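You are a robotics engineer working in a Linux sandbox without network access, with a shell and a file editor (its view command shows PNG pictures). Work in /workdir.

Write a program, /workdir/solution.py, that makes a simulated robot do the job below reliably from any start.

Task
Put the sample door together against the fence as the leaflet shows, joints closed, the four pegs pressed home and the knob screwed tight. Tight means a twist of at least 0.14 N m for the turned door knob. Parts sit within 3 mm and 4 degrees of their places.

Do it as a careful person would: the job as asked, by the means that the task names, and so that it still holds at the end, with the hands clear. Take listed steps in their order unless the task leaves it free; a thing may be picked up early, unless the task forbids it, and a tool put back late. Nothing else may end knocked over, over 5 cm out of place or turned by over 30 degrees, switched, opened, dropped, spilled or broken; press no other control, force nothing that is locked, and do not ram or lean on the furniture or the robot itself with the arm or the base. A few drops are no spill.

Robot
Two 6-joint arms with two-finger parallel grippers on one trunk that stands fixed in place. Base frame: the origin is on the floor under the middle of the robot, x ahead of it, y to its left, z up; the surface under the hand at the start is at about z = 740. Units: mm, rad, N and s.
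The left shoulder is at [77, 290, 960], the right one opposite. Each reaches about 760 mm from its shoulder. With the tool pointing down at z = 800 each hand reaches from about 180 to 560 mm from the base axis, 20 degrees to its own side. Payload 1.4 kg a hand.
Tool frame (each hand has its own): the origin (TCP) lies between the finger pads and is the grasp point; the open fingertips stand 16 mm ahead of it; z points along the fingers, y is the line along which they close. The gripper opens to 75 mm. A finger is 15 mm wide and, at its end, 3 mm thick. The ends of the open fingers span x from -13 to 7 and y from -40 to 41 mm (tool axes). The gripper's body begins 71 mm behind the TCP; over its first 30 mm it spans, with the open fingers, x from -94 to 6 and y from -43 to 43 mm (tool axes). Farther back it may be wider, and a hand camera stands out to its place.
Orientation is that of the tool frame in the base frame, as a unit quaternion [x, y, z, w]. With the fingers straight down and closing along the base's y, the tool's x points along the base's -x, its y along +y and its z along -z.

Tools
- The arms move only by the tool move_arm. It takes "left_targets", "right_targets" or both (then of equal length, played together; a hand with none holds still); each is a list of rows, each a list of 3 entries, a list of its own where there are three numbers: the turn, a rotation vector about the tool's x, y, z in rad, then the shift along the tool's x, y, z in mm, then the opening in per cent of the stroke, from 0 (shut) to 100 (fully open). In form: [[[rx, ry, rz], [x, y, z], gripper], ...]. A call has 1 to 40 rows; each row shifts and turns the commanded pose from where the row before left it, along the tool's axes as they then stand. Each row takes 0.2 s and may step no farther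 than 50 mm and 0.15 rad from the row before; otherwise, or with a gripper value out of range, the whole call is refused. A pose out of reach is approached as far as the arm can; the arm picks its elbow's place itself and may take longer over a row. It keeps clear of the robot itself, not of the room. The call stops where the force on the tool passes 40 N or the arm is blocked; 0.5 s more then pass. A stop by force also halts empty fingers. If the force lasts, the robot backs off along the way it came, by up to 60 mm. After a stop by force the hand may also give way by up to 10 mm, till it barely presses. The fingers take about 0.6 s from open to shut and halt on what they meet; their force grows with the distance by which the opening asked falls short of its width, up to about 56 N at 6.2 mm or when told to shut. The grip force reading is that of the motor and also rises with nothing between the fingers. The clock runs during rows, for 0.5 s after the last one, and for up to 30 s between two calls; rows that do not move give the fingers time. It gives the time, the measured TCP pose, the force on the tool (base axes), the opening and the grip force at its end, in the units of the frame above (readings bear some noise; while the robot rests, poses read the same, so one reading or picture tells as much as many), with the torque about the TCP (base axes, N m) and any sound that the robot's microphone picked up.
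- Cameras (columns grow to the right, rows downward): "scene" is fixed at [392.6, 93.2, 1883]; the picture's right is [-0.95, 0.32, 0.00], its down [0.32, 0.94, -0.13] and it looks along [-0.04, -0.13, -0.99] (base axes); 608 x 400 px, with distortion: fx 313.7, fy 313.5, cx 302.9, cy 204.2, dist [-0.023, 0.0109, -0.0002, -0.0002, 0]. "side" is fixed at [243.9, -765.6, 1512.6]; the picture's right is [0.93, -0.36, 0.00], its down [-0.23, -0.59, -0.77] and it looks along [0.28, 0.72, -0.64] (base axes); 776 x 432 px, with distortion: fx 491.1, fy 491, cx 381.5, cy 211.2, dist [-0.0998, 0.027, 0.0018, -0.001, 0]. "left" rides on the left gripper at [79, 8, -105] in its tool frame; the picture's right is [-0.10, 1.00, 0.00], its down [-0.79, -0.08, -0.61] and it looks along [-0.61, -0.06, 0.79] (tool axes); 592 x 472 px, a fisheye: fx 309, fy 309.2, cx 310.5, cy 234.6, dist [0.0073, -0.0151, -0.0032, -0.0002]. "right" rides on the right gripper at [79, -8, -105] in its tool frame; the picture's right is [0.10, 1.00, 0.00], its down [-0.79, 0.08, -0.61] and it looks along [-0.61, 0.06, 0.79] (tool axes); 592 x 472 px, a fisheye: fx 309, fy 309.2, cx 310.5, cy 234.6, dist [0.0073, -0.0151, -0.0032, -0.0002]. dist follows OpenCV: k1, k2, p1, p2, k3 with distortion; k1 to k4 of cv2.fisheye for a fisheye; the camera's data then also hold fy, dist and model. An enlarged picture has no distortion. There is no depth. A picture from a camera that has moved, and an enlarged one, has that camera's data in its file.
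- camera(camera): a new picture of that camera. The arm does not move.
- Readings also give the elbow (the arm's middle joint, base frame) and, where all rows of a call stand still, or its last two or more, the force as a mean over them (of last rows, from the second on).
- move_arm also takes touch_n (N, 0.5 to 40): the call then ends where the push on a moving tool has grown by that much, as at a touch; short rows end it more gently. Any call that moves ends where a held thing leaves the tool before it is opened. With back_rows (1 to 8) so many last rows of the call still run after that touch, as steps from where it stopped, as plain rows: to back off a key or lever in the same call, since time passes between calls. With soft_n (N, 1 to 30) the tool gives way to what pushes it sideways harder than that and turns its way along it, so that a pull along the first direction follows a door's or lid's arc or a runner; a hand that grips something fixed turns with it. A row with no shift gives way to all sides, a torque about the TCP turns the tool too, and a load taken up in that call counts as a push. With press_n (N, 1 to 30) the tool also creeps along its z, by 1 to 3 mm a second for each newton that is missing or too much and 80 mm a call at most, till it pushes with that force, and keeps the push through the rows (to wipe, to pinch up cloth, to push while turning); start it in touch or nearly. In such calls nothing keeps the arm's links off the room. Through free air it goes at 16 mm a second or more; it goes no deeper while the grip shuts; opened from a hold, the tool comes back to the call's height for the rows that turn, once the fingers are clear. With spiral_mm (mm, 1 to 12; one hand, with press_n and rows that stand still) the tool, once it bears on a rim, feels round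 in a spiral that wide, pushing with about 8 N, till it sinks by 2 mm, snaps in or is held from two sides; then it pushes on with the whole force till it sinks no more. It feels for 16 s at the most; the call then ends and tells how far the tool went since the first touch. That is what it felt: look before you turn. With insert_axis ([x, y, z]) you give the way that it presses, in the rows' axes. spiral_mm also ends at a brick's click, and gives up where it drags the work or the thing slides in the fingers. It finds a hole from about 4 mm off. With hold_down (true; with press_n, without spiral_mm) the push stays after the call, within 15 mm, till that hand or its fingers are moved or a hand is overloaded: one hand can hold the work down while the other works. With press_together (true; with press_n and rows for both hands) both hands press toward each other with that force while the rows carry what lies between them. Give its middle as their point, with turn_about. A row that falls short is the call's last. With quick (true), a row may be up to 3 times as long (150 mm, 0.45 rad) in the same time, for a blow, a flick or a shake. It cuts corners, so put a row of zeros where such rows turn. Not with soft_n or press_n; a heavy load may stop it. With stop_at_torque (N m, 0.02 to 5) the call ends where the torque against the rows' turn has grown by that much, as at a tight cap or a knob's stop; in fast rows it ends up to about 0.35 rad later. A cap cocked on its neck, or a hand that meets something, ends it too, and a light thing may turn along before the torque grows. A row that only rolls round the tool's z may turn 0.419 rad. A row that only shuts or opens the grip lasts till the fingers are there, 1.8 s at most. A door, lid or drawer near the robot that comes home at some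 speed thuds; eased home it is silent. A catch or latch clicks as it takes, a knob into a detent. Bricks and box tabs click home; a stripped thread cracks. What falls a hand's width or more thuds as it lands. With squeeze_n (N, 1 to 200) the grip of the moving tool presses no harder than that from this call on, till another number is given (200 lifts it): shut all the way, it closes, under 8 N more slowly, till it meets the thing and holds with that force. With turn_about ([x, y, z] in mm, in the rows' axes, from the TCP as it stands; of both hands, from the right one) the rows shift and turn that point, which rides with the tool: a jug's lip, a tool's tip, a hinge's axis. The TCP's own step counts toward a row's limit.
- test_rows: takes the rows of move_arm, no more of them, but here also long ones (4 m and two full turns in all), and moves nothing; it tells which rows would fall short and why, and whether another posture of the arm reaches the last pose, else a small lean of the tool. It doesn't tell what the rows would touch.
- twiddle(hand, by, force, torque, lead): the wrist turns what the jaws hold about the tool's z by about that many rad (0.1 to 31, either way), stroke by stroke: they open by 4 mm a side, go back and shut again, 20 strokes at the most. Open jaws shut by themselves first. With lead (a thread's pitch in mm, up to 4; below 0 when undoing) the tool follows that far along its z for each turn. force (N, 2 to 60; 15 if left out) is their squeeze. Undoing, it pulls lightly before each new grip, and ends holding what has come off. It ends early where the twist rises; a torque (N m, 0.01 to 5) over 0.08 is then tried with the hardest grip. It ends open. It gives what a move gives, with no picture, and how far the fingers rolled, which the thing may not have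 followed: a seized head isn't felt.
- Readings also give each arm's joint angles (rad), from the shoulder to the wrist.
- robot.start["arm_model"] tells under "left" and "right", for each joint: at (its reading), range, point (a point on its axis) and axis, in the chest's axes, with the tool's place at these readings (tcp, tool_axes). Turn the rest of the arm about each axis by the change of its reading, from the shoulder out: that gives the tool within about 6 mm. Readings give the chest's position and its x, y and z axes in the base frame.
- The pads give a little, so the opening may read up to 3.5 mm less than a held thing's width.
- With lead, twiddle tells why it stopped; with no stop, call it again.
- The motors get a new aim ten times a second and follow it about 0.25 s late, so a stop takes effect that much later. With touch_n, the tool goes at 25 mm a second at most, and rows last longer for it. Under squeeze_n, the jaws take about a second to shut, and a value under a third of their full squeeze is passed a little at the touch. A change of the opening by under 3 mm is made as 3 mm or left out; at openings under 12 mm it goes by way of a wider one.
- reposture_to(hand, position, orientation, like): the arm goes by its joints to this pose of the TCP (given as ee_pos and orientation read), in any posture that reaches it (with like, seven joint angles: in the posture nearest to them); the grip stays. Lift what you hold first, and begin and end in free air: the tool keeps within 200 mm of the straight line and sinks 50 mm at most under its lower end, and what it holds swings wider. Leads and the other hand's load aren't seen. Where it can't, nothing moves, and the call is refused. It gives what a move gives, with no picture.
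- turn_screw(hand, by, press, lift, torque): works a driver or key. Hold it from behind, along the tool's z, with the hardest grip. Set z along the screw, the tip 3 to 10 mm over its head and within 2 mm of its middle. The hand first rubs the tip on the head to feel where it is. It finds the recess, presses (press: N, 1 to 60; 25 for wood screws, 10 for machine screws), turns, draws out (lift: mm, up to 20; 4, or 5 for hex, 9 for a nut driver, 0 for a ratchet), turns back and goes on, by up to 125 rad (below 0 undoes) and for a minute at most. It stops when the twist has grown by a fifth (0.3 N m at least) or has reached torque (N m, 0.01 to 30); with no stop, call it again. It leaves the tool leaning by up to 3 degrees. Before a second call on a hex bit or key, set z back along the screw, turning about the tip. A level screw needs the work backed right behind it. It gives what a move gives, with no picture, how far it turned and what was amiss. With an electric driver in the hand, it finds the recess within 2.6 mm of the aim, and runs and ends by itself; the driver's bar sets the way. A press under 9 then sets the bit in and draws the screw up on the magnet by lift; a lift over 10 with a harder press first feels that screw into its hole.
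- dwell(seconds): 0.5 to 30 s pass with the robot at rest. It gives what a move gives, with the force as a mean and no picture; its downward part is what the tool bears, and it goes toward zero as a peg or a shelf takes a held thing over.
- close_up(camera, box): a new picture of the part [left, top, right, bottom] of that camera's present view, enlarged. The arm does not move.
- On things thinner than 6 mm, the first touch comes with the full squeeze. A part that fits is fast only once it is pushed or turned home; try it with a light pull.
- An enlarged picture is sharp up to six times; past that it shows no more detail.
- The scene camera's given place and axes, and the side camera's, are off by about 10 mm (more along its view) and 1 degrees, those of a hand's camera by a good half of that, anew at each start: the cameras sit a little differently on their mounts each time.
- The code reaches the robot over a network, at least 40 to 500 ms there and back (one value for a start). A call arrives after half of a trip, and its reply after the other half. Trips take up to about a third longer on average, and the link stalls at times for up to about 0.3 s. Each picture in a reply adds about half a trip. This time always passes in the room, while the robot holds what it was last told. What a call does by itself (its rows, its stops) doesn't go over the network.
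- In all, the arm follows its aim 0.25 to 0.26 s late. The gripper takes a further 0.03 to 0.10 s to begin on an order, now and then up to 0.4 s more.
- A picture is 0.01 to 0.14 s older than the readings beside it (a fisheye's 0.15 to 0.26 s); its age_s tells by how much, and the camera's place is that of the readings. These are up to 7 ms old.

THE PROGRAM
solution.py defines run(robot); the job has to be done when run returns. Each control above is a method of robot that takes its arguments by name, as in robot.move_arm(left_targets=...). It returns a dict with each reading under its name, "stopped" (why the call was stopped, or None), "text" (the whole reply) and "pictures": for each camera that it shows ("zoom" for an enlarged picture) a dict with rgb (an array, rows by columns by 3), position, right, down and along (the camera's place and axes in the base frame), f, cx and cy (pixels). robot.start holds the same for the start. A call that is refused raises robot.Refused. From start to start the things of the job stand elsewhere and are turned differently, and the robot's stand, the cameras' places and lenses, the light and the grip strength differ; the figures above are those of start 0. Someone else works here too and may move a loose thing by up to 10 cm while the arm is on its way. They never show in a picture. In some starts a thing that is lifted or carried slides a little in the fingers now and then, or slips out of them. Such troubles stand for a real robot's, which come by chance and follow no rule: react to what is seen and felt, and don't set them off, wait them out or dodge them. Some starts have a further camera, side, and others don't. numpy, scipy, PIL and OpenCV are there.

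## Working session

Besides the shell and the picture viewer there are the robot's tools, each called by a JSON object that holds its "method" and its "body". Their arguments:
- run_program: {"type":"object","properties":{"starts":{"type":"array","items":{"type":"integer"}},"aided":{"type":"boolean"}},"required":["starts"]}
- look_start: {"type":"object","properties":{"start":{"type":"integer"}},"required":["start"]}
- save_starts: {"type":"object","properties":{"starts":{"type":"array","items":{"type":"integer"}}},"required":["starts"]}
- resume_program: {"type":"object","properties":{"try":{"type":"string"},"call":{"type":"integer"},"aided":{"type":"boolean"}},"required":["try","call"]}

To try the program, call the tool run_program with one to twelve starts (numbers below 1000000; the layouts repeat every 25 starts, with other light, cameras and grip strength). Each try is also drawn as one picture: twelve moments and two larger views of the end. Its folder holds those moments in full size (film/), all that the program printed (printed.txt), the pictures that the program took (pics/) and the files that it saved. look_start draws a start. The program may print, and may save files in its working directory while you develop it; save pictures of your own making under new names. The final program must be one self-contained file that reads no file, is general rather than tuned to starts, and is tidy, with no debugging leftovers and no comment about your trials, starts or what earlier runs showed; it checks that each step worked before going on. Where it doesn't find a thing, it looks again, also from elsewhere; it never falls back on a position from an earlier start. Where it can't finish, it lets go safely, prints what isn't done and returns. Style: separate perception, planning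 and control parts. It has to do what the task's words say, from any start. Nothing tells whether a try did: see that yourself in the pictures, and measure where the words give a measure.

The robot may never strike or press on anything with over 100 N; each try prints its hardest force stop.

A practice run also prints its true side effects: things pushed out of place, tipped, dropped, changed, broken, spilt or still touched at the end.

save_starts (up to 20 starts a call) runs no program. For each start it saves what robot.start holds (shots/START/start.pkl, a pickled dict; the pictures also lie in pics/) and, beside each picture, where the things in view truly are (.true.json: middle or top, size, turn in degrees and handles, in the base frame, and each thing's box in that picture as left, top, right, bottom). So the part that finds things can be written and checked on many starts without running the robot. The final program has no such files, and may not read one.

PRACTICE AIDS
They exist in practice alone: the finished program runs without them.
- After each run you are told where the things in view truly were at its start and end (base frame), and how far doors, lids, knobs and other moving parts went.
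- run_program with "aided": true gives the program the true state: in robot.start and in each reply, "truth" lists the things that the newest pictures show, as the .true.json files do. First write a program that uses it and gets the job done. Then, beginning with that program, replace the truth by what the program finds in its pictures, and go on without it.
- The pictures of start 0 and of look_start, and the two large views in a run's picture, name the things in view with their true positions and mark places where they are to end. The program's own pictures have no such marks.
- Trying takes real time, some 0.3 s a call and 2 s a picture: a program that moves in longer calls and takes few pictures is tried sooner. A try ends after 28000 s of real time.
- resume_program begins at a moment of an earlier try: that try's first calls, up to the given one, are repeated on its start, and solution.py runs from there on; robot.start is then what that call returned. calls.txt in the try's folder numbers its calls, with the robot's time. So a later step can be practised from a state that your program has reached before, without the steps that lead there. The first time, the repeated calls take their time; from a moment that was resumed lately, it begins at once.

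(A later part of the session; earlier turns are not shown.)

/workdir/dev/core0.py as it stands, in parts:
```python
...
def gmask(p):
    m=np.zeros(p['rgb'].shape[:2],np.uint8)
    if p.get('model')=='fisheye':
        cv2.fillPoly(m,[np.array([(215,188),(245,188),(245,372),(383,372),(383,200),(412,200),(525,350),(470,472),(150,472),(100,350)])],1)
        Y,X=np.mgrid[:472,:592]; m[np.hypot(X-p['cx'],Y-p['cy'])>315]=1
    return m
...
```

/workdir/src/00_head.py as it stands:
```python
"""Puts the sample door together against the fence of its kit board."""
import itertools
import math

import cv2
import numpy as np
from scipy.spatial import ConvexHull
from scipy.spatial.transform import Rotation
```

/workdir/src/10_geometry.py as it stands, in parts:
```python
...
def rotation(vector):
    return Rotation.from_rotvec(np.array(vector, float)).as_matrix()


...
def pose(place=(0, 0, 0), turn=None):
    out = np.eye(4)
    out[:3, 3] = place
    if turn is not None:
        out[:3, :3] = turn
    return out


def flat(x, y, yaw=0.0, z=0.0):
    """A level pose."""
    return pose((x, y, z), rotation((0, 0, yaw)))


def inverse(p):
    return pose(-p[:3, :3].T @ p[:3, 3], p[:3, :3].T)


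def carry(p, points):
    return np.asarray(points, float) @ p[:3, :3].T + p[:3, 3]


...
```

```bash
cd /workdir; cat dev/t7.py; cat runs/009_start11/solution.py; cat dev/t5.py | head -60
```

```text
import sys,pickle; sys.path.insert(0,'dev')
from core0 import *
np.set_printoptions(precision=1,suppress=True,linewidth=200)
L=pickle.load(open('runs/007_start11/log.pkl','rb'))
P={d['tag'][4:]:(list(d['pics'].values())[0],d['state']) for d in L if d['tag'].startswith('pic_fing')}
ims=[]
for g in(100,0):
    p,st=P[f'fing_right_{g}']; im=np.clip((p['rgb'][180:,80:560,::-1]/255.)**.7*255*1.7,0,255).astype(np.uint8); im=cv2.resize(im,None,fx=1.6,fy=1.6,interpolation=cv2.INTER_CUBIC); ims.append(im)
cv2.imwrite('/tmp/m1.png',np.hstack(ims))
def ray(p,u):
    x,y=(u[0]-p['cx'])/p['f'],(u[1]-p['cy'])/p['f']
    if p.get('model'): th=np.hypot(x,y); return np.array([np.sin(th)*x/th,np.sin(th)*y/th,np.cos(th)])
    return unit([x,y,1])
def tri(a,ua,b,ub,s):
    A=np.zeros((3,3));y=np.zeros(3)
    for k,u in((a,ua),(b,ub)):
        p,st=P[k]; T=pose(st['right_ee_pos'],Rotation.from_quat(st['right_orientation']).as_matrix()); C=inverse(T)@campose(p); d=C[:3,:3]@ray(p,u); o=C[:3,3]-[0,s*st['right_gripper_width']/2,0]
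        N=np.eye(3)-np.outer(d,d); A+=N; y+=N@o
    return np.linalg.solve(A,y),C[:3,3]
print(tri('fing_right_100_z',(98,223),'fing_right_0_z',(295,238),-1),tri('fing_right_100_z',(490,253),'fing_right_0_z',(303,238),1))
print(tri('fing_right_100_z',(27,312),'fing_right_0_z',(263,328),-1))
import sys,os
sys.path.insert(0,'/workdir/dev')
from explib import *
from kin import *
def run(robot):
    e=Exp(robot); h='right'; k=Kin(robot.start,h)
    e.go('left',[300,330,950],ori())
    e.go(h,[330,-200,900],ori(0,0))
    for pi,(p,R) in enumerate((([430,-100,850],ori(0,0)),([560,-100,850],ori(0,30)))):
        e.go(h,p,R,hold=3); q0=k.ik(np.array(p,float),R)[0]
        seq=list(np.arange(0,3.1,.3))+list(np.arange(3,-3.1,-.3))+list(np.arange(-3,1.6,.3))
        for a in seq:
            pp,RR=k.fk(q0+np.radians(a)*np.array([.5,1,1,1,.6,1])); e.go(h,pp,RR,n=1,tag=f'hyst{pi}')
        for rep in range(2):
            e.go(h,np.array(p)+[20-40*rep,15-30*rep,10],R,hold=1)
            for i,a in enumerate(np.linspace(1.6,0.2,8)):
                pp,RR=k.fk(q0+(-1)**i*np.radians(a)*np.array([.5,1.4,-1.4,1.1,.6,1.2])); e.go(h,pp,RR,tag=f'dith{pi}')
            e.go(h,p,R,tag=f'dith{pi}')
    e.go(h,[430,-100,800],ori(0,0),g=0,hold=4)
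    for z in list(np.arange(790,745,-3.))+list(np.arange(745,795,5.)):
        r=e.go(h,[430,-100,z],n=1,hold=3,tag='down')
        if z in(790,745,760): e.pic(h,f'down{z:.0f}')
    r=e.go(h,[430,-100,760],n=6,touch_n=5,tag='touch'); print(r['text'][:60],r['stopped'])
    for i in range(2): r=e.go(h,e.cmd[h][0],n=3,tag='touch')
    r=e.go(h,e.cmd[h][0]+[0,0,40],n=3,hold=3,tag='touch')
    r=robot.reposture_to(hand=h,position=[520,-30,820],orientation=list(Rot.from_matrix(ori(0,20)).as_quat())); e.last=r; e.cmd[h]=(np.array([520.,-30,820]),ori(0,20)); e.rec('repost',r); print(r['text'][-300:])
    e.go(h,e.cmd[h][0],n=3,tag='repost')
    e.go(h,[525,-30,786],hold=3,tag='repost')
    for x in list(np.arange(530,600,5.))+list(np.arange(595,525,-10.)):
        r=e.go(h,[x,-30,784],n=1,hold=3,tag='push')
        if x in(530,595): e.pic(h,f'push{x:.0f}')
        if abs(r[h+'_wrist_force'][0])>28: break
    e.go(h,[500,-30,790],hold=3);e.go(h,[450,-100,850],hold=3)
    e.save()
import sys,pickle; sys.path.insert(0,'dev')
from core0 import *
from kin import *
from plot import Fig
np.set_printoptions(precision=2,suppress=True,linewidth=200)
exec(open('dev/t4.py').read().split('for run in')[0].split('np.set_printoptions')[1].split('\n',1)[1])
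f=Fig(3,6)
for run in('007_start11','007_start36'):
  L=pickle.load(open(f'runs/{run}/log.pkl','rb'))
  for h in('right','left'):
    k=Kin(L[0],h); X=[]; qp=None
    for d in L:
        if d['tag']!='go': continue
        q=np.array(d[h+'_joint angles'])[J]; T=pose(d[h+'_ee_pos'],Rotation.from_quat(d[h+'_orientation']).as_matrix())
        q=k.ik(T[:3,3],T[:3,:3],q)[0]; qc=k.ik(*d['cmd'][h],q)[0]; Jm=k.fk(q,True)[2]
        if qp is not None and np.abs(qc-qp).max()>1e-3:
            F=d.get(h+'_mean force',d[h+'_wrist_force']); tau=Jm[:3].T@F/1000+Jm[3:].T@d[h+'_torque']
            X.append(np.r_[np.degrees(qc-q),tau,np.degrees(qc-qp),grav(k,q)])
        qp=qc
    X=np.array(X)
    for j in range(6):
        f.add(0,j,X[:,j],X[:,6+j]); f.add(1,j,np.arcsinh(X[:,12+j]),X[:,j]); f.add(2,j,X[:,18+j],X[:,j])
f.save()
```

```bash
cd /workdir; cat > src/20_models.py <<'E'

# ----------------------------------------------------------------------------
# Perception: what the things look like
#
# Places are given in the kit's frame: the origin lies in the middle of the kit
# board's top, x points at the fence, y to the left and z up.
# ----------------------------------------------------------------------------

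PINE, CEDAR, WALNUT, FELT, BLACK, STEEL, UNKNOWN = range(7)

KIT_HALF = np.array([147.5, 430.0])
KIT_HEIGHT = 17.0
TABLE_HEIGHT = 740.0
FENCE_X = 131.0
HOLDER_Y = -375.0
HOLDER_XS = (5.0, 43.0, 81.0, 119.0)
THICKNESS = 18.0
HOLE_INSET = 6.0
HOLE_Y = 110.0
PEG_LENGTH = 35.0
STUD_TOP = 29.0
KNOB_HEIGHT = 28.0


class Solid:
    """A convex piece of one material."""

    def __init__(self, corners, material):
        self.corners = np.array(corners, float)
        self.material = material
        hull = ConvexHull(self.corners)
        _, first, face = np.unique(hull.equations.round(4) + 0.0, axis=0,
                                   return_index=True, return_inverse=True)
        face = face.ravel()
        self.planes = hull.equations[first]
        self.edges = sorted({tuple(sorted(set(hull.simplices[a]) & set(hull.simplices[b])))
                             for a, neighbours in enumerate(hull.neighbors)
                             for b in neighbours if face[a] != face[b]})


class Shape:
    """Convex pieces and round marks (x, y, z, radius), with points along all their edges."""

    def __init__(self, solids, marks=(), step=2.5):
        self.solids = solids
        points, tangents = [], []
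        for solid in solids:
            for a, b in solid.edges:
                run = solid.corners[b] - solid.corners[a]
                length = np.linalg.norm(run)
                count = max(1, int(length / step)) if length > 1 else 0
                points += [solid.corners[a] + run * (k + 0.5) / count for k in range(count)]
                tangents += [run / length] * count
        plain = len(points)
        for x, y, z, radius in marks:
            for angle in np.arange(12) * math.pi / 6:
                points.append((x + radius * math.cos(angle), y + radius * math.sin(angle), z))
                tangents.append((-math.sin(angle), math.cos(angle), 0))
        self.points = np.array(points)
        self.tangents = np.array(tangents)
        self.marked = np.arange(len(points)) >= plain
        self.corners = np.vstack([solid.corners for solid in solids])
        self.low = self.corners.min(axis=0)
        self.high = self.corners.max(axis=0)
        self.middle = (self.low + self.high) / 2


def box(xs, ys, zs):
    return list(itertools.product(xs, ys, zs))


def both(value):
    return (-value, value)


def mirrored(corners, x=1, y=1):
    return np.array(corners, float) * (x, y, 1)


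def turned(profile, sides=20):
    """Corners of a round piece, from its (radius, height) profile."""
    angles = np.arange(sides) * 2 * math.pi / sides
    grow = 2 / (1 + math.cos(math.pi / sides))
    return [(grow * r * math.cos(a), grow * r * math.sin(a), z) for r, z in profile for a in angles]


def kit_shape():
    x, y = KIT_HALF
    solids = [Solid(box(both(x), both(y), (-16, -0.05)), PINE),
              Solid(box(both(x - 0.4), both(y - 0.4), (-1, 0)), FELT),
              Solid(box((FENCE_X, 145), both(146), (0, 14)), PINE),
              Solid(box((-10, 134), (HOLDER_Y - 15, HOLDER_Y + 15), (0, 14)), PINE)]
    solids += [Solid(box((102, FENCE_X), (131 * side, 146 * side), (0, 14)), PINE) for side in both(1)]
    screws = [(a, b * side, 14, 3) for side in both(1) for a, b in ((138.5, 90), (108, 138.5), (126, 138.5))]
    return Shape(solids, screws, step=4)


def stile_shape(tongued):
    """Long along y. The mortises open toward +x in the tongued stile, toward -x in the grooved one."""
    slot = (5.4, 12.6)
    pieces = [box(both(19), both(130), (0, slot[0])), box(both(19), both(130), (slot[1], THICKNESS)),
              box(both(19), (122.4, 130), slot), box(both(19), (-130, -122.4), slot),
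              box((-19, -9), both(122.4), slot), box((-9, 19 if tongued else 12), both(97.6), slot)]
    facing = 1 if tongued else -1
    solids = [Solid(mirrored(piece, x=facing), PINE) for piece in pieces]
    if tongued:
        solids.append(Solid(box((19, 22.5), both(91), (6, 12)) + box((24,), both(91), (7.5, 10.5)), PINE))
        solids.append(Solid(turned([(2, THICKNESS), (2, STUD_TOP - 0.6), (1.4, STUD_TOP)], 12), STEEL))
    return Shape(solids, [(facing * HOLE_INSET, y, THICKNESS, 4.25) for y in both(HOLE_Y)])


def rail_shape():
    """Long along x, with the groove toward +y."""
    tenon = box((72, 96), (-11, 13), (6, 12)) + box((99,), (-9, 11), (7.5, 10.5))
    pieces = [box(both(72), both(19), (0, 5.2)), box(both(72), both(19), (12.8, THICKNESS)),
              box(both(72), (-19, 13), (5.2, 12.8)), tenon, mirrored(tenon, x=-1)]
    return Shape([Solid(piece, PINE) for piece in pieces], [(x, 1, 12, 4.7) for x in both(85)])


def board_shape():
    """Long along y, with the tongue toward +x."""
    def face(inner, shoulder, outer):
        return (box(both(18), both(90.5), (inner, shoulder)) + box(both(16.8), both(91.7), (inner, shoulder))
                + box(both(16.5), both(91.7), (outer,)))
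    tongue = box((-12, 21.5), both(96.6), (6, 12)) + box((23,), both(95.1), (7.5, 10.5))
    return Shape([Solid(piece, CEDAR) for piece in (face(12.6, 16.5, THICKNESS), face(5.4, 1.5, 0), tongue)])


def finger_shape(side):
    """In the tool's axes, with the pad at y = 0."""
    kink = box((-33.5, 6.5), (0.9, 6.2), (-11.4,))
    tip = box((-7.9, 5.3), (-0.5, 1.8), (16,))
    root = box((-62.8, 9.7), (2.5, 21.4), (-52,))
    return Shape([Solid(mirrored(piece, y=side), BLACK) for piece in (tip + kink, kink + root)], step=1.5)


SHAPES = {
    "kit": kit_shape(),
    "grooved stile": stile_shape(False),
    "tongued stile": stile_shape(True),
    "rail": rail_shape(),
    "board": board_shape(),
    "peg": Shape([Solid(turned([(3.4, 0), (4, 0.6), (4, PEG_LENGTH - 0.6), (3.4, PEG_LENGTH)], 16), WALNUT)]),
    "knob": Shape([Solid(turned([(11, 0), (11, 12.5)]), WALNUT),
                   Solid(turned([(11, 12.5), (15.5, 16), (15.5, 25), (12, KNOB_HEIGHT)]), WALNUT)]),
    "first finger": finger_shape(-1),
    "second finger": finger_shape(1),
    "palm": Shape([Solid(box((-110, 14), both(80), (-110, -62)), UNKNOWN),
                   Solid(box((-75, 14), (-80, -34), (-62, -46)), UNKNOWN),
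                   Solid(box((-75, 14), (34, 80), (-62, -46)), UNKNOWN)], step=500),
}


class Body:
    """A shape at a pose, and how far that pose may be off."""

    def __init__(self, kind, place, doubt=None):
        self.kind = kind
        self.shape = SHAPES[kind]
        self.pose = place
        self.doubt = doubt

    @property
    def middle(self):
        return carry(self.pose, self.shape.middle)


def cast(bodies, origin, directions):
    """What rays meet first: distance, index of the body, material and the surface's normal."""
    count = len(directions)
    reach = np.full(count, 1e5)
    owner = np.full(count, -1)
    material = np.full(count, UNKNOWN)
    normal = np.tile((0.0, 0.0, 1.0), (count, 1))
    for index, body in enumerate(bodies):
        start = carry(inverse(body.pose), origin)
        local = directions @ body.pose[:3, :3]
        local[local == 0] = 1e-9
        low, high = (body.shape.low - start) / local, (body.shape.high - start) / local
        near = np.flatnonzero(np.minimum(low, high).max(axis=1) < np.maximum(low, high).min(axis=1))
        for solid in body.shape.solids if len(near) else ():
            slope = local[near] @ solid.planes[:, :3].T
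            slope[slope == 0] = 1e-9
            distance = -(solid.planes[:, :3] @ start + solid.planes[:, 3]) / slope
            entries = np.where(slope < 0, distance, -np.inf)
            entry = entries.max(axis=1)
            hit = (entry > 0) & (entry < np.where(slope > 0, distance, np.inf).min(axis=1)) & (entry < reach[near])
            rays = near[hit]
            reach[rays], owner[rays], material[rays] = entry[hit], index, solid.material
            normal[rays] = solid.planes[entries[hit].argmax(axis=1), :3] @ body.pose[:3, :3].T
    return reach, owner, material, normal


def depth_in(body, points):
    """How deep points lie in a body; below 0, at least how far outside."""
    local = carry(inverse(body.pose), points)
    return np.max([-(local @ solid.planes[:, :3].T + solid.planes[:, 3]).max(axis=-1)
                   for solid in body.shape.solids], axis=0)
E
cat > dev/lib.py <<'E'
"""dev: load all src files into one namespace"""
import glob as _g
for _f in sorted(_g.glob('/workdir/src/*.py')): exec(compile(open(_f).read(),_f,'exec'))
import pickle,json,sys,time
np.set_printoptions(precision=2,suppress=True,linewidth=200)
KINDS={'tongued stile':'tongued stile','grooved stile':'grooved stile','tenoned rail':'rail','tongued board':'board','walnut peg':'peg','turned door knob':'knob'}
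def truth_things(s):
    T={}
    for f in _g.glob(f'/workdir/shots/{s%25}/pics/*.true.json'):
        for t in json.load(open(f))['things']: T[(t['name'],tuple(t['centre']))]=t
    return list(T.values())
def truth_world(things,K=None):
    if K is None:
        k=[t for t in things if 'kit' in t['name']][0]['centre']; K=flat(k[0],k[1],0,757)
    B=[Body('kit',np.eye(4))]
    for t in things:
        if t['name'] not in KINDS: continue
        kind=KINDS[t['name']]; sh=SHAPES[kind]; c=carry(inverse(K),t['centre'])
        yaw=np.radians(t['yaw']+(-90 if kind=='tongued stile' else 90)); R=rotation((0,0,yaw))
        if t['tilt']>2: R=rotation((0,-np.radians(t['tilt']),0))@R
        P=pose(c-R@sh.middle,R)
        if t['tilt']<=2: P[2,3]=t['foot_top_z'][0]-757
        B.append(Body(kind,P))
    return K,B
def start_of(s): return pickle.load(open(f'/workdir/shots/{s}/start.pkl','rb'))
E
cat > /tmp/a.py <<'E'
import sys; sys.path.insert(0,'/workdir/dev')
import core0
from lib import *
# colour statistics relative to the felt, from fitted hand pictures
F=pickle.load(open('runs/007_start11/fits.pkl','rb')); print(type(F), len(F)); 
print(list(F.items())[0] if isinstance(F,dict) else F[0])
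E
python3 /tmp/a.py; cat dev/t3.py; cat dev/t4.py | head -40
```

```text
<class 'list'> 66
('pic_other', 'right', array([[  -0.99,   -0.  ,    0.11,  314.5 ],
       [   0.11,    0.33,    0.94, -224.9 ],
       [  -0.04,    0.95,   -0.32,  920.7 ],
       [   0.  ,    0.  ,    0.  ,    1.  ]]), array([[  -0.99,   -0.  ,    0.13,  314.36],
       [   0.13,    0.33,    0.94, -226.68],
       [  -0.05,    0.94,   -0.33,  914.89],
       [   0.  ,    0.  ,    0.  ,    1.  ]]), np.float64(0.7678787878787878), np.int64(1650), {'stopped': None, 'text': 'taken', 'taken': '', 'truth': [{'name': 'tongued stile', 'centre': [344.0, -325.0, 771.0], 'size': [260.0, 43.0, 29.0], 'yaw': 90.0, 'tilt': 0, 'foot_top_z': [757.0, 786.0]}, {'name': 'tenoned rail', 'centre': [500.0, -235.0, 766.0], 'size': [38.0, 198.0, 18.0], 'yaw': -90.0, 'tilt': 0, 'foot_top_z': [757.0, 775.0]}, {'name': 'tenoned rail', 'centre': [500.0, -310.0, 766.0], 'size': [38.0, 198.0, 18.0], 'yaw': -90.0, 'tilt': 0, 'foot_top_z': [757.0, 775.0]}, {'name': 'tongued board', 'centre': [350.0, 275.0, 766.0], 'size': [193.0, 41.0, 18.0], 'yaw': -90.0, 'tilt': 0, 'foot_top_z': [757.0, 775.0]}, {'name': 'tongued board', 'centre': [424.0, 275.0, 766.0], 'size': [193.0, 41.0, 18.0], 'yaw': -90.0, 'tilt': 0, 'foot_top_z': [757.0, 775.0]}, {'name': 'tongued board', 'centre': [498.0, 275.0, 766.0], 'size': [193.0, 41.0, 18.0], 'yaw': -90.0, 'tilt': 0, 'foot_top_z': [757.0, 775.0]}, {'name': 'tongued board', 'centre': [572.0, 275.0, 766.0], 'size': [193.0, 41.0, 18.0], 'yaw': -90.0, 'tilt': 0, 'foot_top_z': [757.0, 775.0]}, {'name': 'walnut peg', 'centre': [465.0, -405.0, 776.0], 'size': [8.0, 8.0, 35.0], 'yaw': 0.0, 'tilt': 0, 'foot_top_z': [759.0, 794.0]}, {'name': 'walnut peg', 'centre': [503.0, -405.0, 776.0], 'size': [8.0,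 8.0, 35.0], 'yaw': 0.0, 'tilt': 0, 'foot_top_z': [759.0, 794.0]}, {'name': 'walnut peg', 'centre': [541.0, -405.0, 776.0], 'size': [8.0, 8.0, 35.0], 'yaw': 0.0, 'tilt': 0, 'foot_top_z': [759.0, 794.0]}, {'name': 'walnut peg', 'centre': [579.0, -405.0, 776.0], 'size': [8.0, 8.0, 35.0], 'yaw': 0.0, 'tilt': 0, 'foot_top_z': [759.0, 794.0]}, {'name': 'turned door knob', 'centre': [413.0, -386.0, 771.0], 'size': [31.0, 31.0, 28.0], 'yaw': -163.0, 'tilt': 0, 'foot_top_z': [757.0, 785.0]}, {'name': 'sample door kit board', 'centre': [460.0, -30.0, 755.0], 'size': [860.0, 295.0, 31.0], 'yaw': -90.0, 'tilt': 0, 'foot_top_z': [740.0, 771.0]}, {'name': 'grooved stile', 'centre': [572.0, -30.0, 766.0], 'size': [260.0, 38.0, 18.0], 'yaw': -90.0, 'tilt': 0, 'foot_top_z': [757.0, 775.0]}, {'name': 'sample door leaflet', 'centre': [753.0, -82.0, 873.0], 'size': [420.0, 193.0, 265.0], 'yaw': -94.0, 'tilt': 0, 'foot_top_z': [740.0, 1005.0]}], 'tag': 'pic_other', 'cmd': {'left': (array([352.,  10., 900.]), array([[-1.,  0.,  0.],
       [ 0.,  1.,  0.],
       [ 0.,  0., -1.]])), 'right': (array([ 330., -100.,  880.]), array([[-0.14, -0.98,  0.1 ],
       [-0.81,  0.17,  0.56],
       [-0.57,  0.  , -0.82]]))}, 'pics': None, 'state': {'stopped': None, 't': 11.4, 'left_ee_pos': [353.8, 11.8, 901.4], 'left_orientation': [0.005, 1.0, -0.004, 0.005], 'left_wrist_force': [-3.3, 2.3, -0.8], 'left_mean force': [-3.36, 2.89, -1.07], 'left_torque': [0.03, -0.02, 0.0], 'left_gripper_width': 74.9, 'left_gripper_force': 0.0, 'left_joint angles': [0.707, 0.698, 0.0, 1.192, 1.237, 1.571, 0.696], 'left_elbow': [204.2, 176.8, 1162.1], 'right_ee_pos': [329.8, -101.1, 876.4], 'right_orientation': [-0.609, 0.739, 0.189, 0.218], 'right_wrist_force': [2.7, 1.7, 0.1], 'right_mean force': [2.49, 1.41, 0.14], 'right_torque':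 [-0.03, 0.06, -0.06], 'right_gripper_width': 74.9, 'right_gripper_force': 0.1, 'right_joint angles': [0.504, 0.099, 0.0, 2.185, 0.468, 1.124, -0.785], 'right_elbow': [101.0, -278.0, 1223.0], "left joints allow a turn about the tool's z of": [1.047, -1.222], 'chest position': [0.2, 0.0, 959.8], 'chest axes': [[1.0, 0.0, 0.0], [0.0, 1.0, 0.0], [0.0, 0.0, 1.0]]}})
import sys,pickle; sys.path.insert(0,'dev')
from core0 import *
np.set_printoptions(precision=1,suppress=True,linewidth=200)
M=build(D0); S={k:Shape(m,4) for k,m in M.items()}
run=sys.argv[1]
L=pickle.load(open(f'runs/{run}/log.pkl','rb'))
B=[(S[k],T) for k,T in world11(S)]; out=[]
for d in L:
    if not d['tag'].startswith('pic'): continue
    h,p=list(d['pics'].items())[0]
    if p.get('model')!='fisheye': continue
    C0=campose(p); C,md,fr,n=robustcam(p,C0,B); g=gap(C0,C)
    st=d['state']; T=pose(st[h+'_ee_pos'],Rotation.from_quat(st[h+'_orientation']).as_matrix())
    gt=gap(T,C@inverse(C0)@T)
    print(d['tag'][4:],gt[:3],np.degrees(gt[3:]),round(md,2),round(fr,2),n,flush=True); out.append((d['tag'],h,C0,C,fr,n,d))
    d['pics']=None
pickle.dump(out,open(f'runs/{run}/fits.pkl','wb'))
import sys,pickle; sys.path.insert(0,'dev')
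from core0 import *
from kin import *
np.set_printoptions(precision=2,suppress=True,linewidth=200)
def grav(k,q):
    # rough gravity torques (N m): masses on links
    R=np.eye(3);t=np.zeros(3);A=[];P=[]
    for a,p,d in zip(k.ax,k.pt,q-k.at):
        A.append(R@a);P.append(R@p+t); Ri=rod(a,d); t=t+R@(p-Ri@p); R=R@Ri
    tcp=R@k.tcp+t
    ms=[(1,(P[1]+P[2])/2,1.4),(2,(P[2]+P[3])/2,1.0),(3,P[4],.45),(4,P[5],.4),(5,P[5]*.6+tcp*.4,.8)]
    return np.array([sum(np.cross(c-P[j],[0,0,-9.81*m])@A[j] for l,c,m in ms if l>=j)/1000 for j in range(6)])
for run in('007_start11','007_start36'):
  F=pickle.load(open(f'runs/{run}/fits.pkl','rb')); st0=pickle.load(open(f'runs/{run}/log.pkl','rb'))[0]
  for hand in('right','left'):
    k=Kin(st0,hand); rows=[]
    for tag,h,C0,C,fr,n,d in F:
        if h!=hand or fr<0.72: continue
        st=d['state']; q=np.array(st[h+'_joint angles'])[J]; T=pose(st[h+'_ee_pos'],Rotation.from_quat(st[h+'_orientation']).as_matrix())
        q=k.ik(T[:3,3],T[:3,:3],q)[0]; qc=k.ik(*d['cmd'][h],q)[0]; Jm=k.fk(q,True)[2]
        y=gap(T,C@inverse(C0)@T); R=T[:3,:3]; Mo=np.block([[R,np.zeros((3,3))],[np.zeros((3,3)),R]])
        rows.append((y,Jm,Mo,grav(k,q),qc-q,q,tag))
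    Wt=np.array([1,1,1,250,250,250.])
    def fit(fs,name,show=False):
        A=np.vstack([np.hstack([f(r) for f,_ in fs])*Wt[:,None] for r in rows]); y=np.concatenate([r[0]*Wt for r in rows]); sig=np.concatenate([s for _,s in fs]); w=np.ones(len(y))
        for it in range(5):
            x=np.linalg.solve(A.T@(A*w[:,None])/.25+np.diag(sig**-2.),A.T@(w*y)/.25); res=(y-A@x); w=1/(1+(res/1.5)**2)
        res=res.reshape(-1,6)
        print(run,hand,name,len(rows),'rms',np.sqrt((res**2).mean(0))*[1,1,1,.23,.23,.23])
        if show:
            i=0
            for _,s in fs: print('    ',x[i:i+len(s)]*np.where(s<.5,57.3,1)); i+=len(s)
        return res
    off=(lambda r:r[1],np.full(6,.02)); mo=(lambda r:r[2],spread(5,1)); gr=(lambda r:r[1]*r[3],np.array([.001,.002,.002,.005,.01,.001])); sg=(lambda r:r[1]*np.tanh(r[4]/.003),np.full(6,.01)); li=(lambda r:r[1]*r[4],np.full(6,.4)); sc=(lambda r:r[1]*(r[5]-k.at),np.full(6,.01)); gs=(lambda r:r[1]*np.tanh(r[3]/.1),np.full(6,.01))
    fit([off,mo],'off+mount'); fit([off,mo,gr],'+grav'); fit([off,mo,sg],'+sign'); fit([off,mo,li],'+lin'); fit([off,mo,gr,sg],'+grav+sign',True); fit([off,mo,gr,sg,gs,sc],'+all',True)
```

```bash
cd /workdir; cat > /tmp/a.py <<'E'
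import sys; sys.path.insert(0,'/workdir/dev')
import core0
from lib import *
K,B=truth_world(truth_things(11))
def rays(p,u):
    x=(u-[p['cx'],p['cy']])/[p['f'],p['fy']]; r=np.linalg.norm(x,axis=1); th=r.copy(); k=p['dist']
    for i in range(5): t2=th*th; th=r/(1+t2*(k[0]+t2*(k[1]+t2*(k[2]+t2*k[3]))))
    return np.c_[x*(np.sin(th)/r)[:,None],np.cos(th)]
for run in('007_start11','007_start36'):
    F=pickle.load(open(f'runs/{run}/fits.pkl','rb')); L=pickle.load(open(f'runs/{run}/log.pkl','rb')); P={d['tag']:list(d['pics'].values())[0] for d in L if d['tag'].startswith('pic')}
    for hand in('right','left'):
        S={}
        for tag,h,C0,C,fr,n,d in F:
            if h!=hand or fr<.75: continue
            p=P[tag]; Y,X=np.mgrid[4:468:4,4:588:4]; u=np.c_[X.ravel(),Y.ravel()]; Ck=inverse(K)@C
            re,ow,ma,no=cast(B,Ck[:3,3],rays(p,u)@Ck[:3,:3].T); ok=core0.gmask(p)[u[:,1],u[:,0]]==0
            key=(ma*2+(no[:,2]>.7)).reshape(X.shape).astype(np.uint8); ok&=((cv2.erode(key,np.ones((2,2)))==key)&(cv2.dilate(key,np.ones((3,3)))==key)).ravel(); key=key.ravel()
            lg=np.log(p['rgb'][u[:,1],u[:,0]]+6.); f=np.c_[lg.mean(1),lg[:,0]-lg[:,2],lg[:,0]-lg[:,1]]
            ref=np.median(f[ok&(ma==FELT)],0); S.setdefault('ref',[]).append(ref[None])
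            for k in np.unique(key[ok]): S.setdefault(int(k),[]).append(f[ok&(key==k)]-ref)
            fg=np.log(p['rgb'][300:340,190:215].reshape(-1,3)+6.)
            if d['state'][h+'_gripper_width']>70: S.setdefault('fing',[]).append(np.c_[fg.mean(1),fg[:,0]-fg[:,2],fg[:,0]-fg[:,1]]-ref)
        print(run,hand)
        for k,v in S.items():
            v=np.vstack(v); q=np.percentile(v,[16,50,84],axis=0)
            if len(v)>30: print('  ',k if isinstance(k,str) else ('pine cedar walnut felt black steel unk'.split()[k//2],'top' if k%2 else 'side'),len(v),q[1],(q[2]-q[0])/2)
E
python3 /tmp/a.py
```

```text
007_start11 right
   ('pine', 'top') 38660 [0.57 0.33 0.18] [0.1  0.04 0.02]
   ('cedar', 'top') 569 [0.07 0.73 0.48] [0.1  0.06 0.03]
   ('felt', 'top') 126228 [0. 0. 0.] [0.14 0.03 0.02]
   ('unk', 'top') 112023 [0.36 0.19 0.15] [0.49 0.2  0.09]
   fing 25000 [-0.62  0.1   0.1 ] [0.16 0.04 0.02]
   ('pine', 'side') 681 [0.02 0.39 0.2 ] [0.19 0.05 0.03]
   ('walnut', 'side') 216 [-0.98  0.54  0.34] [0.21 0.09 0.04]
   ('walnut', 'top') 683 [-0.02  0.39  0.3 ] [0.11 0.06 0.03]
007_start11 left
   ('pine', 'top') 3808 [0.52 0.33 0.17] [0.17 0.05 0.02]
   ('cedar', 'top') 17889 [0.1  0.79 0.48] [0.13 0.06 0.02]
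   ('felt', 'top') 72023 [0. 0. 0.] [0.16 0.03 0.02]
   ('unk', 'top') 89253 [0.15 0.16 0.12] [0.58 0.22 0.13]
   fing 17000 [-0.98  0.23  0.17] [0.21 0.17 0.09]
   ('pine', 'side') 361 [-0.32  0.52  0.21] [0.14 0.11 0.04]
007_start36 right
   ('pine', 'side') 359 [0.03 0.37 0.18] [0.15 0.03 0.02]
   ('pine', 'top') 30085 [0.55 0.28 0.14] [0.09 0.06 0.03]
   ('cedar', 'top') 274 [0.1  0.7  0.44] [0.08 0.03 0.02]
   ('felt', 'top') 104059 [0. 0. 0.] [0.15 0.03 0.02]
   ('unk', 'top') 81231 [0.37 0.13 0.12] [0.49 0.19 0.09]
   fing 19000 [-0.67  0.14  0.12] [0.26 0.06 0.03]
   ('walnut', 'side') 135 [-0.9   0.53  0.34] [0.22 0.11 0.05]
   ('walnut', 'top') 470 [0.01 0.37 0.29] [0.12 0.07 0.03]
007_start36 left
   ('pine', 'side') 31 [-0.72  0.47  0.21] [0.37 0.07 0.04]
   ('pine', 'top') 420 [0.38 0.31 0.16] [0.16 0.05 0.02]
   ('cedar', 'top') 6209 [0.1  0.76 0.44] [0.1  0.05 0.03]
   ('felt', 'top') 19465 [0. 0. 0.] [0.19 0.03 0.02]
   ('unk', 'top') 23741 [0.18 0.14 0.11] [0.48 0.22 0.1 ]
   fing 5000 [-1.11  0.3   0.21] [0.1  0.13 0.07]
```

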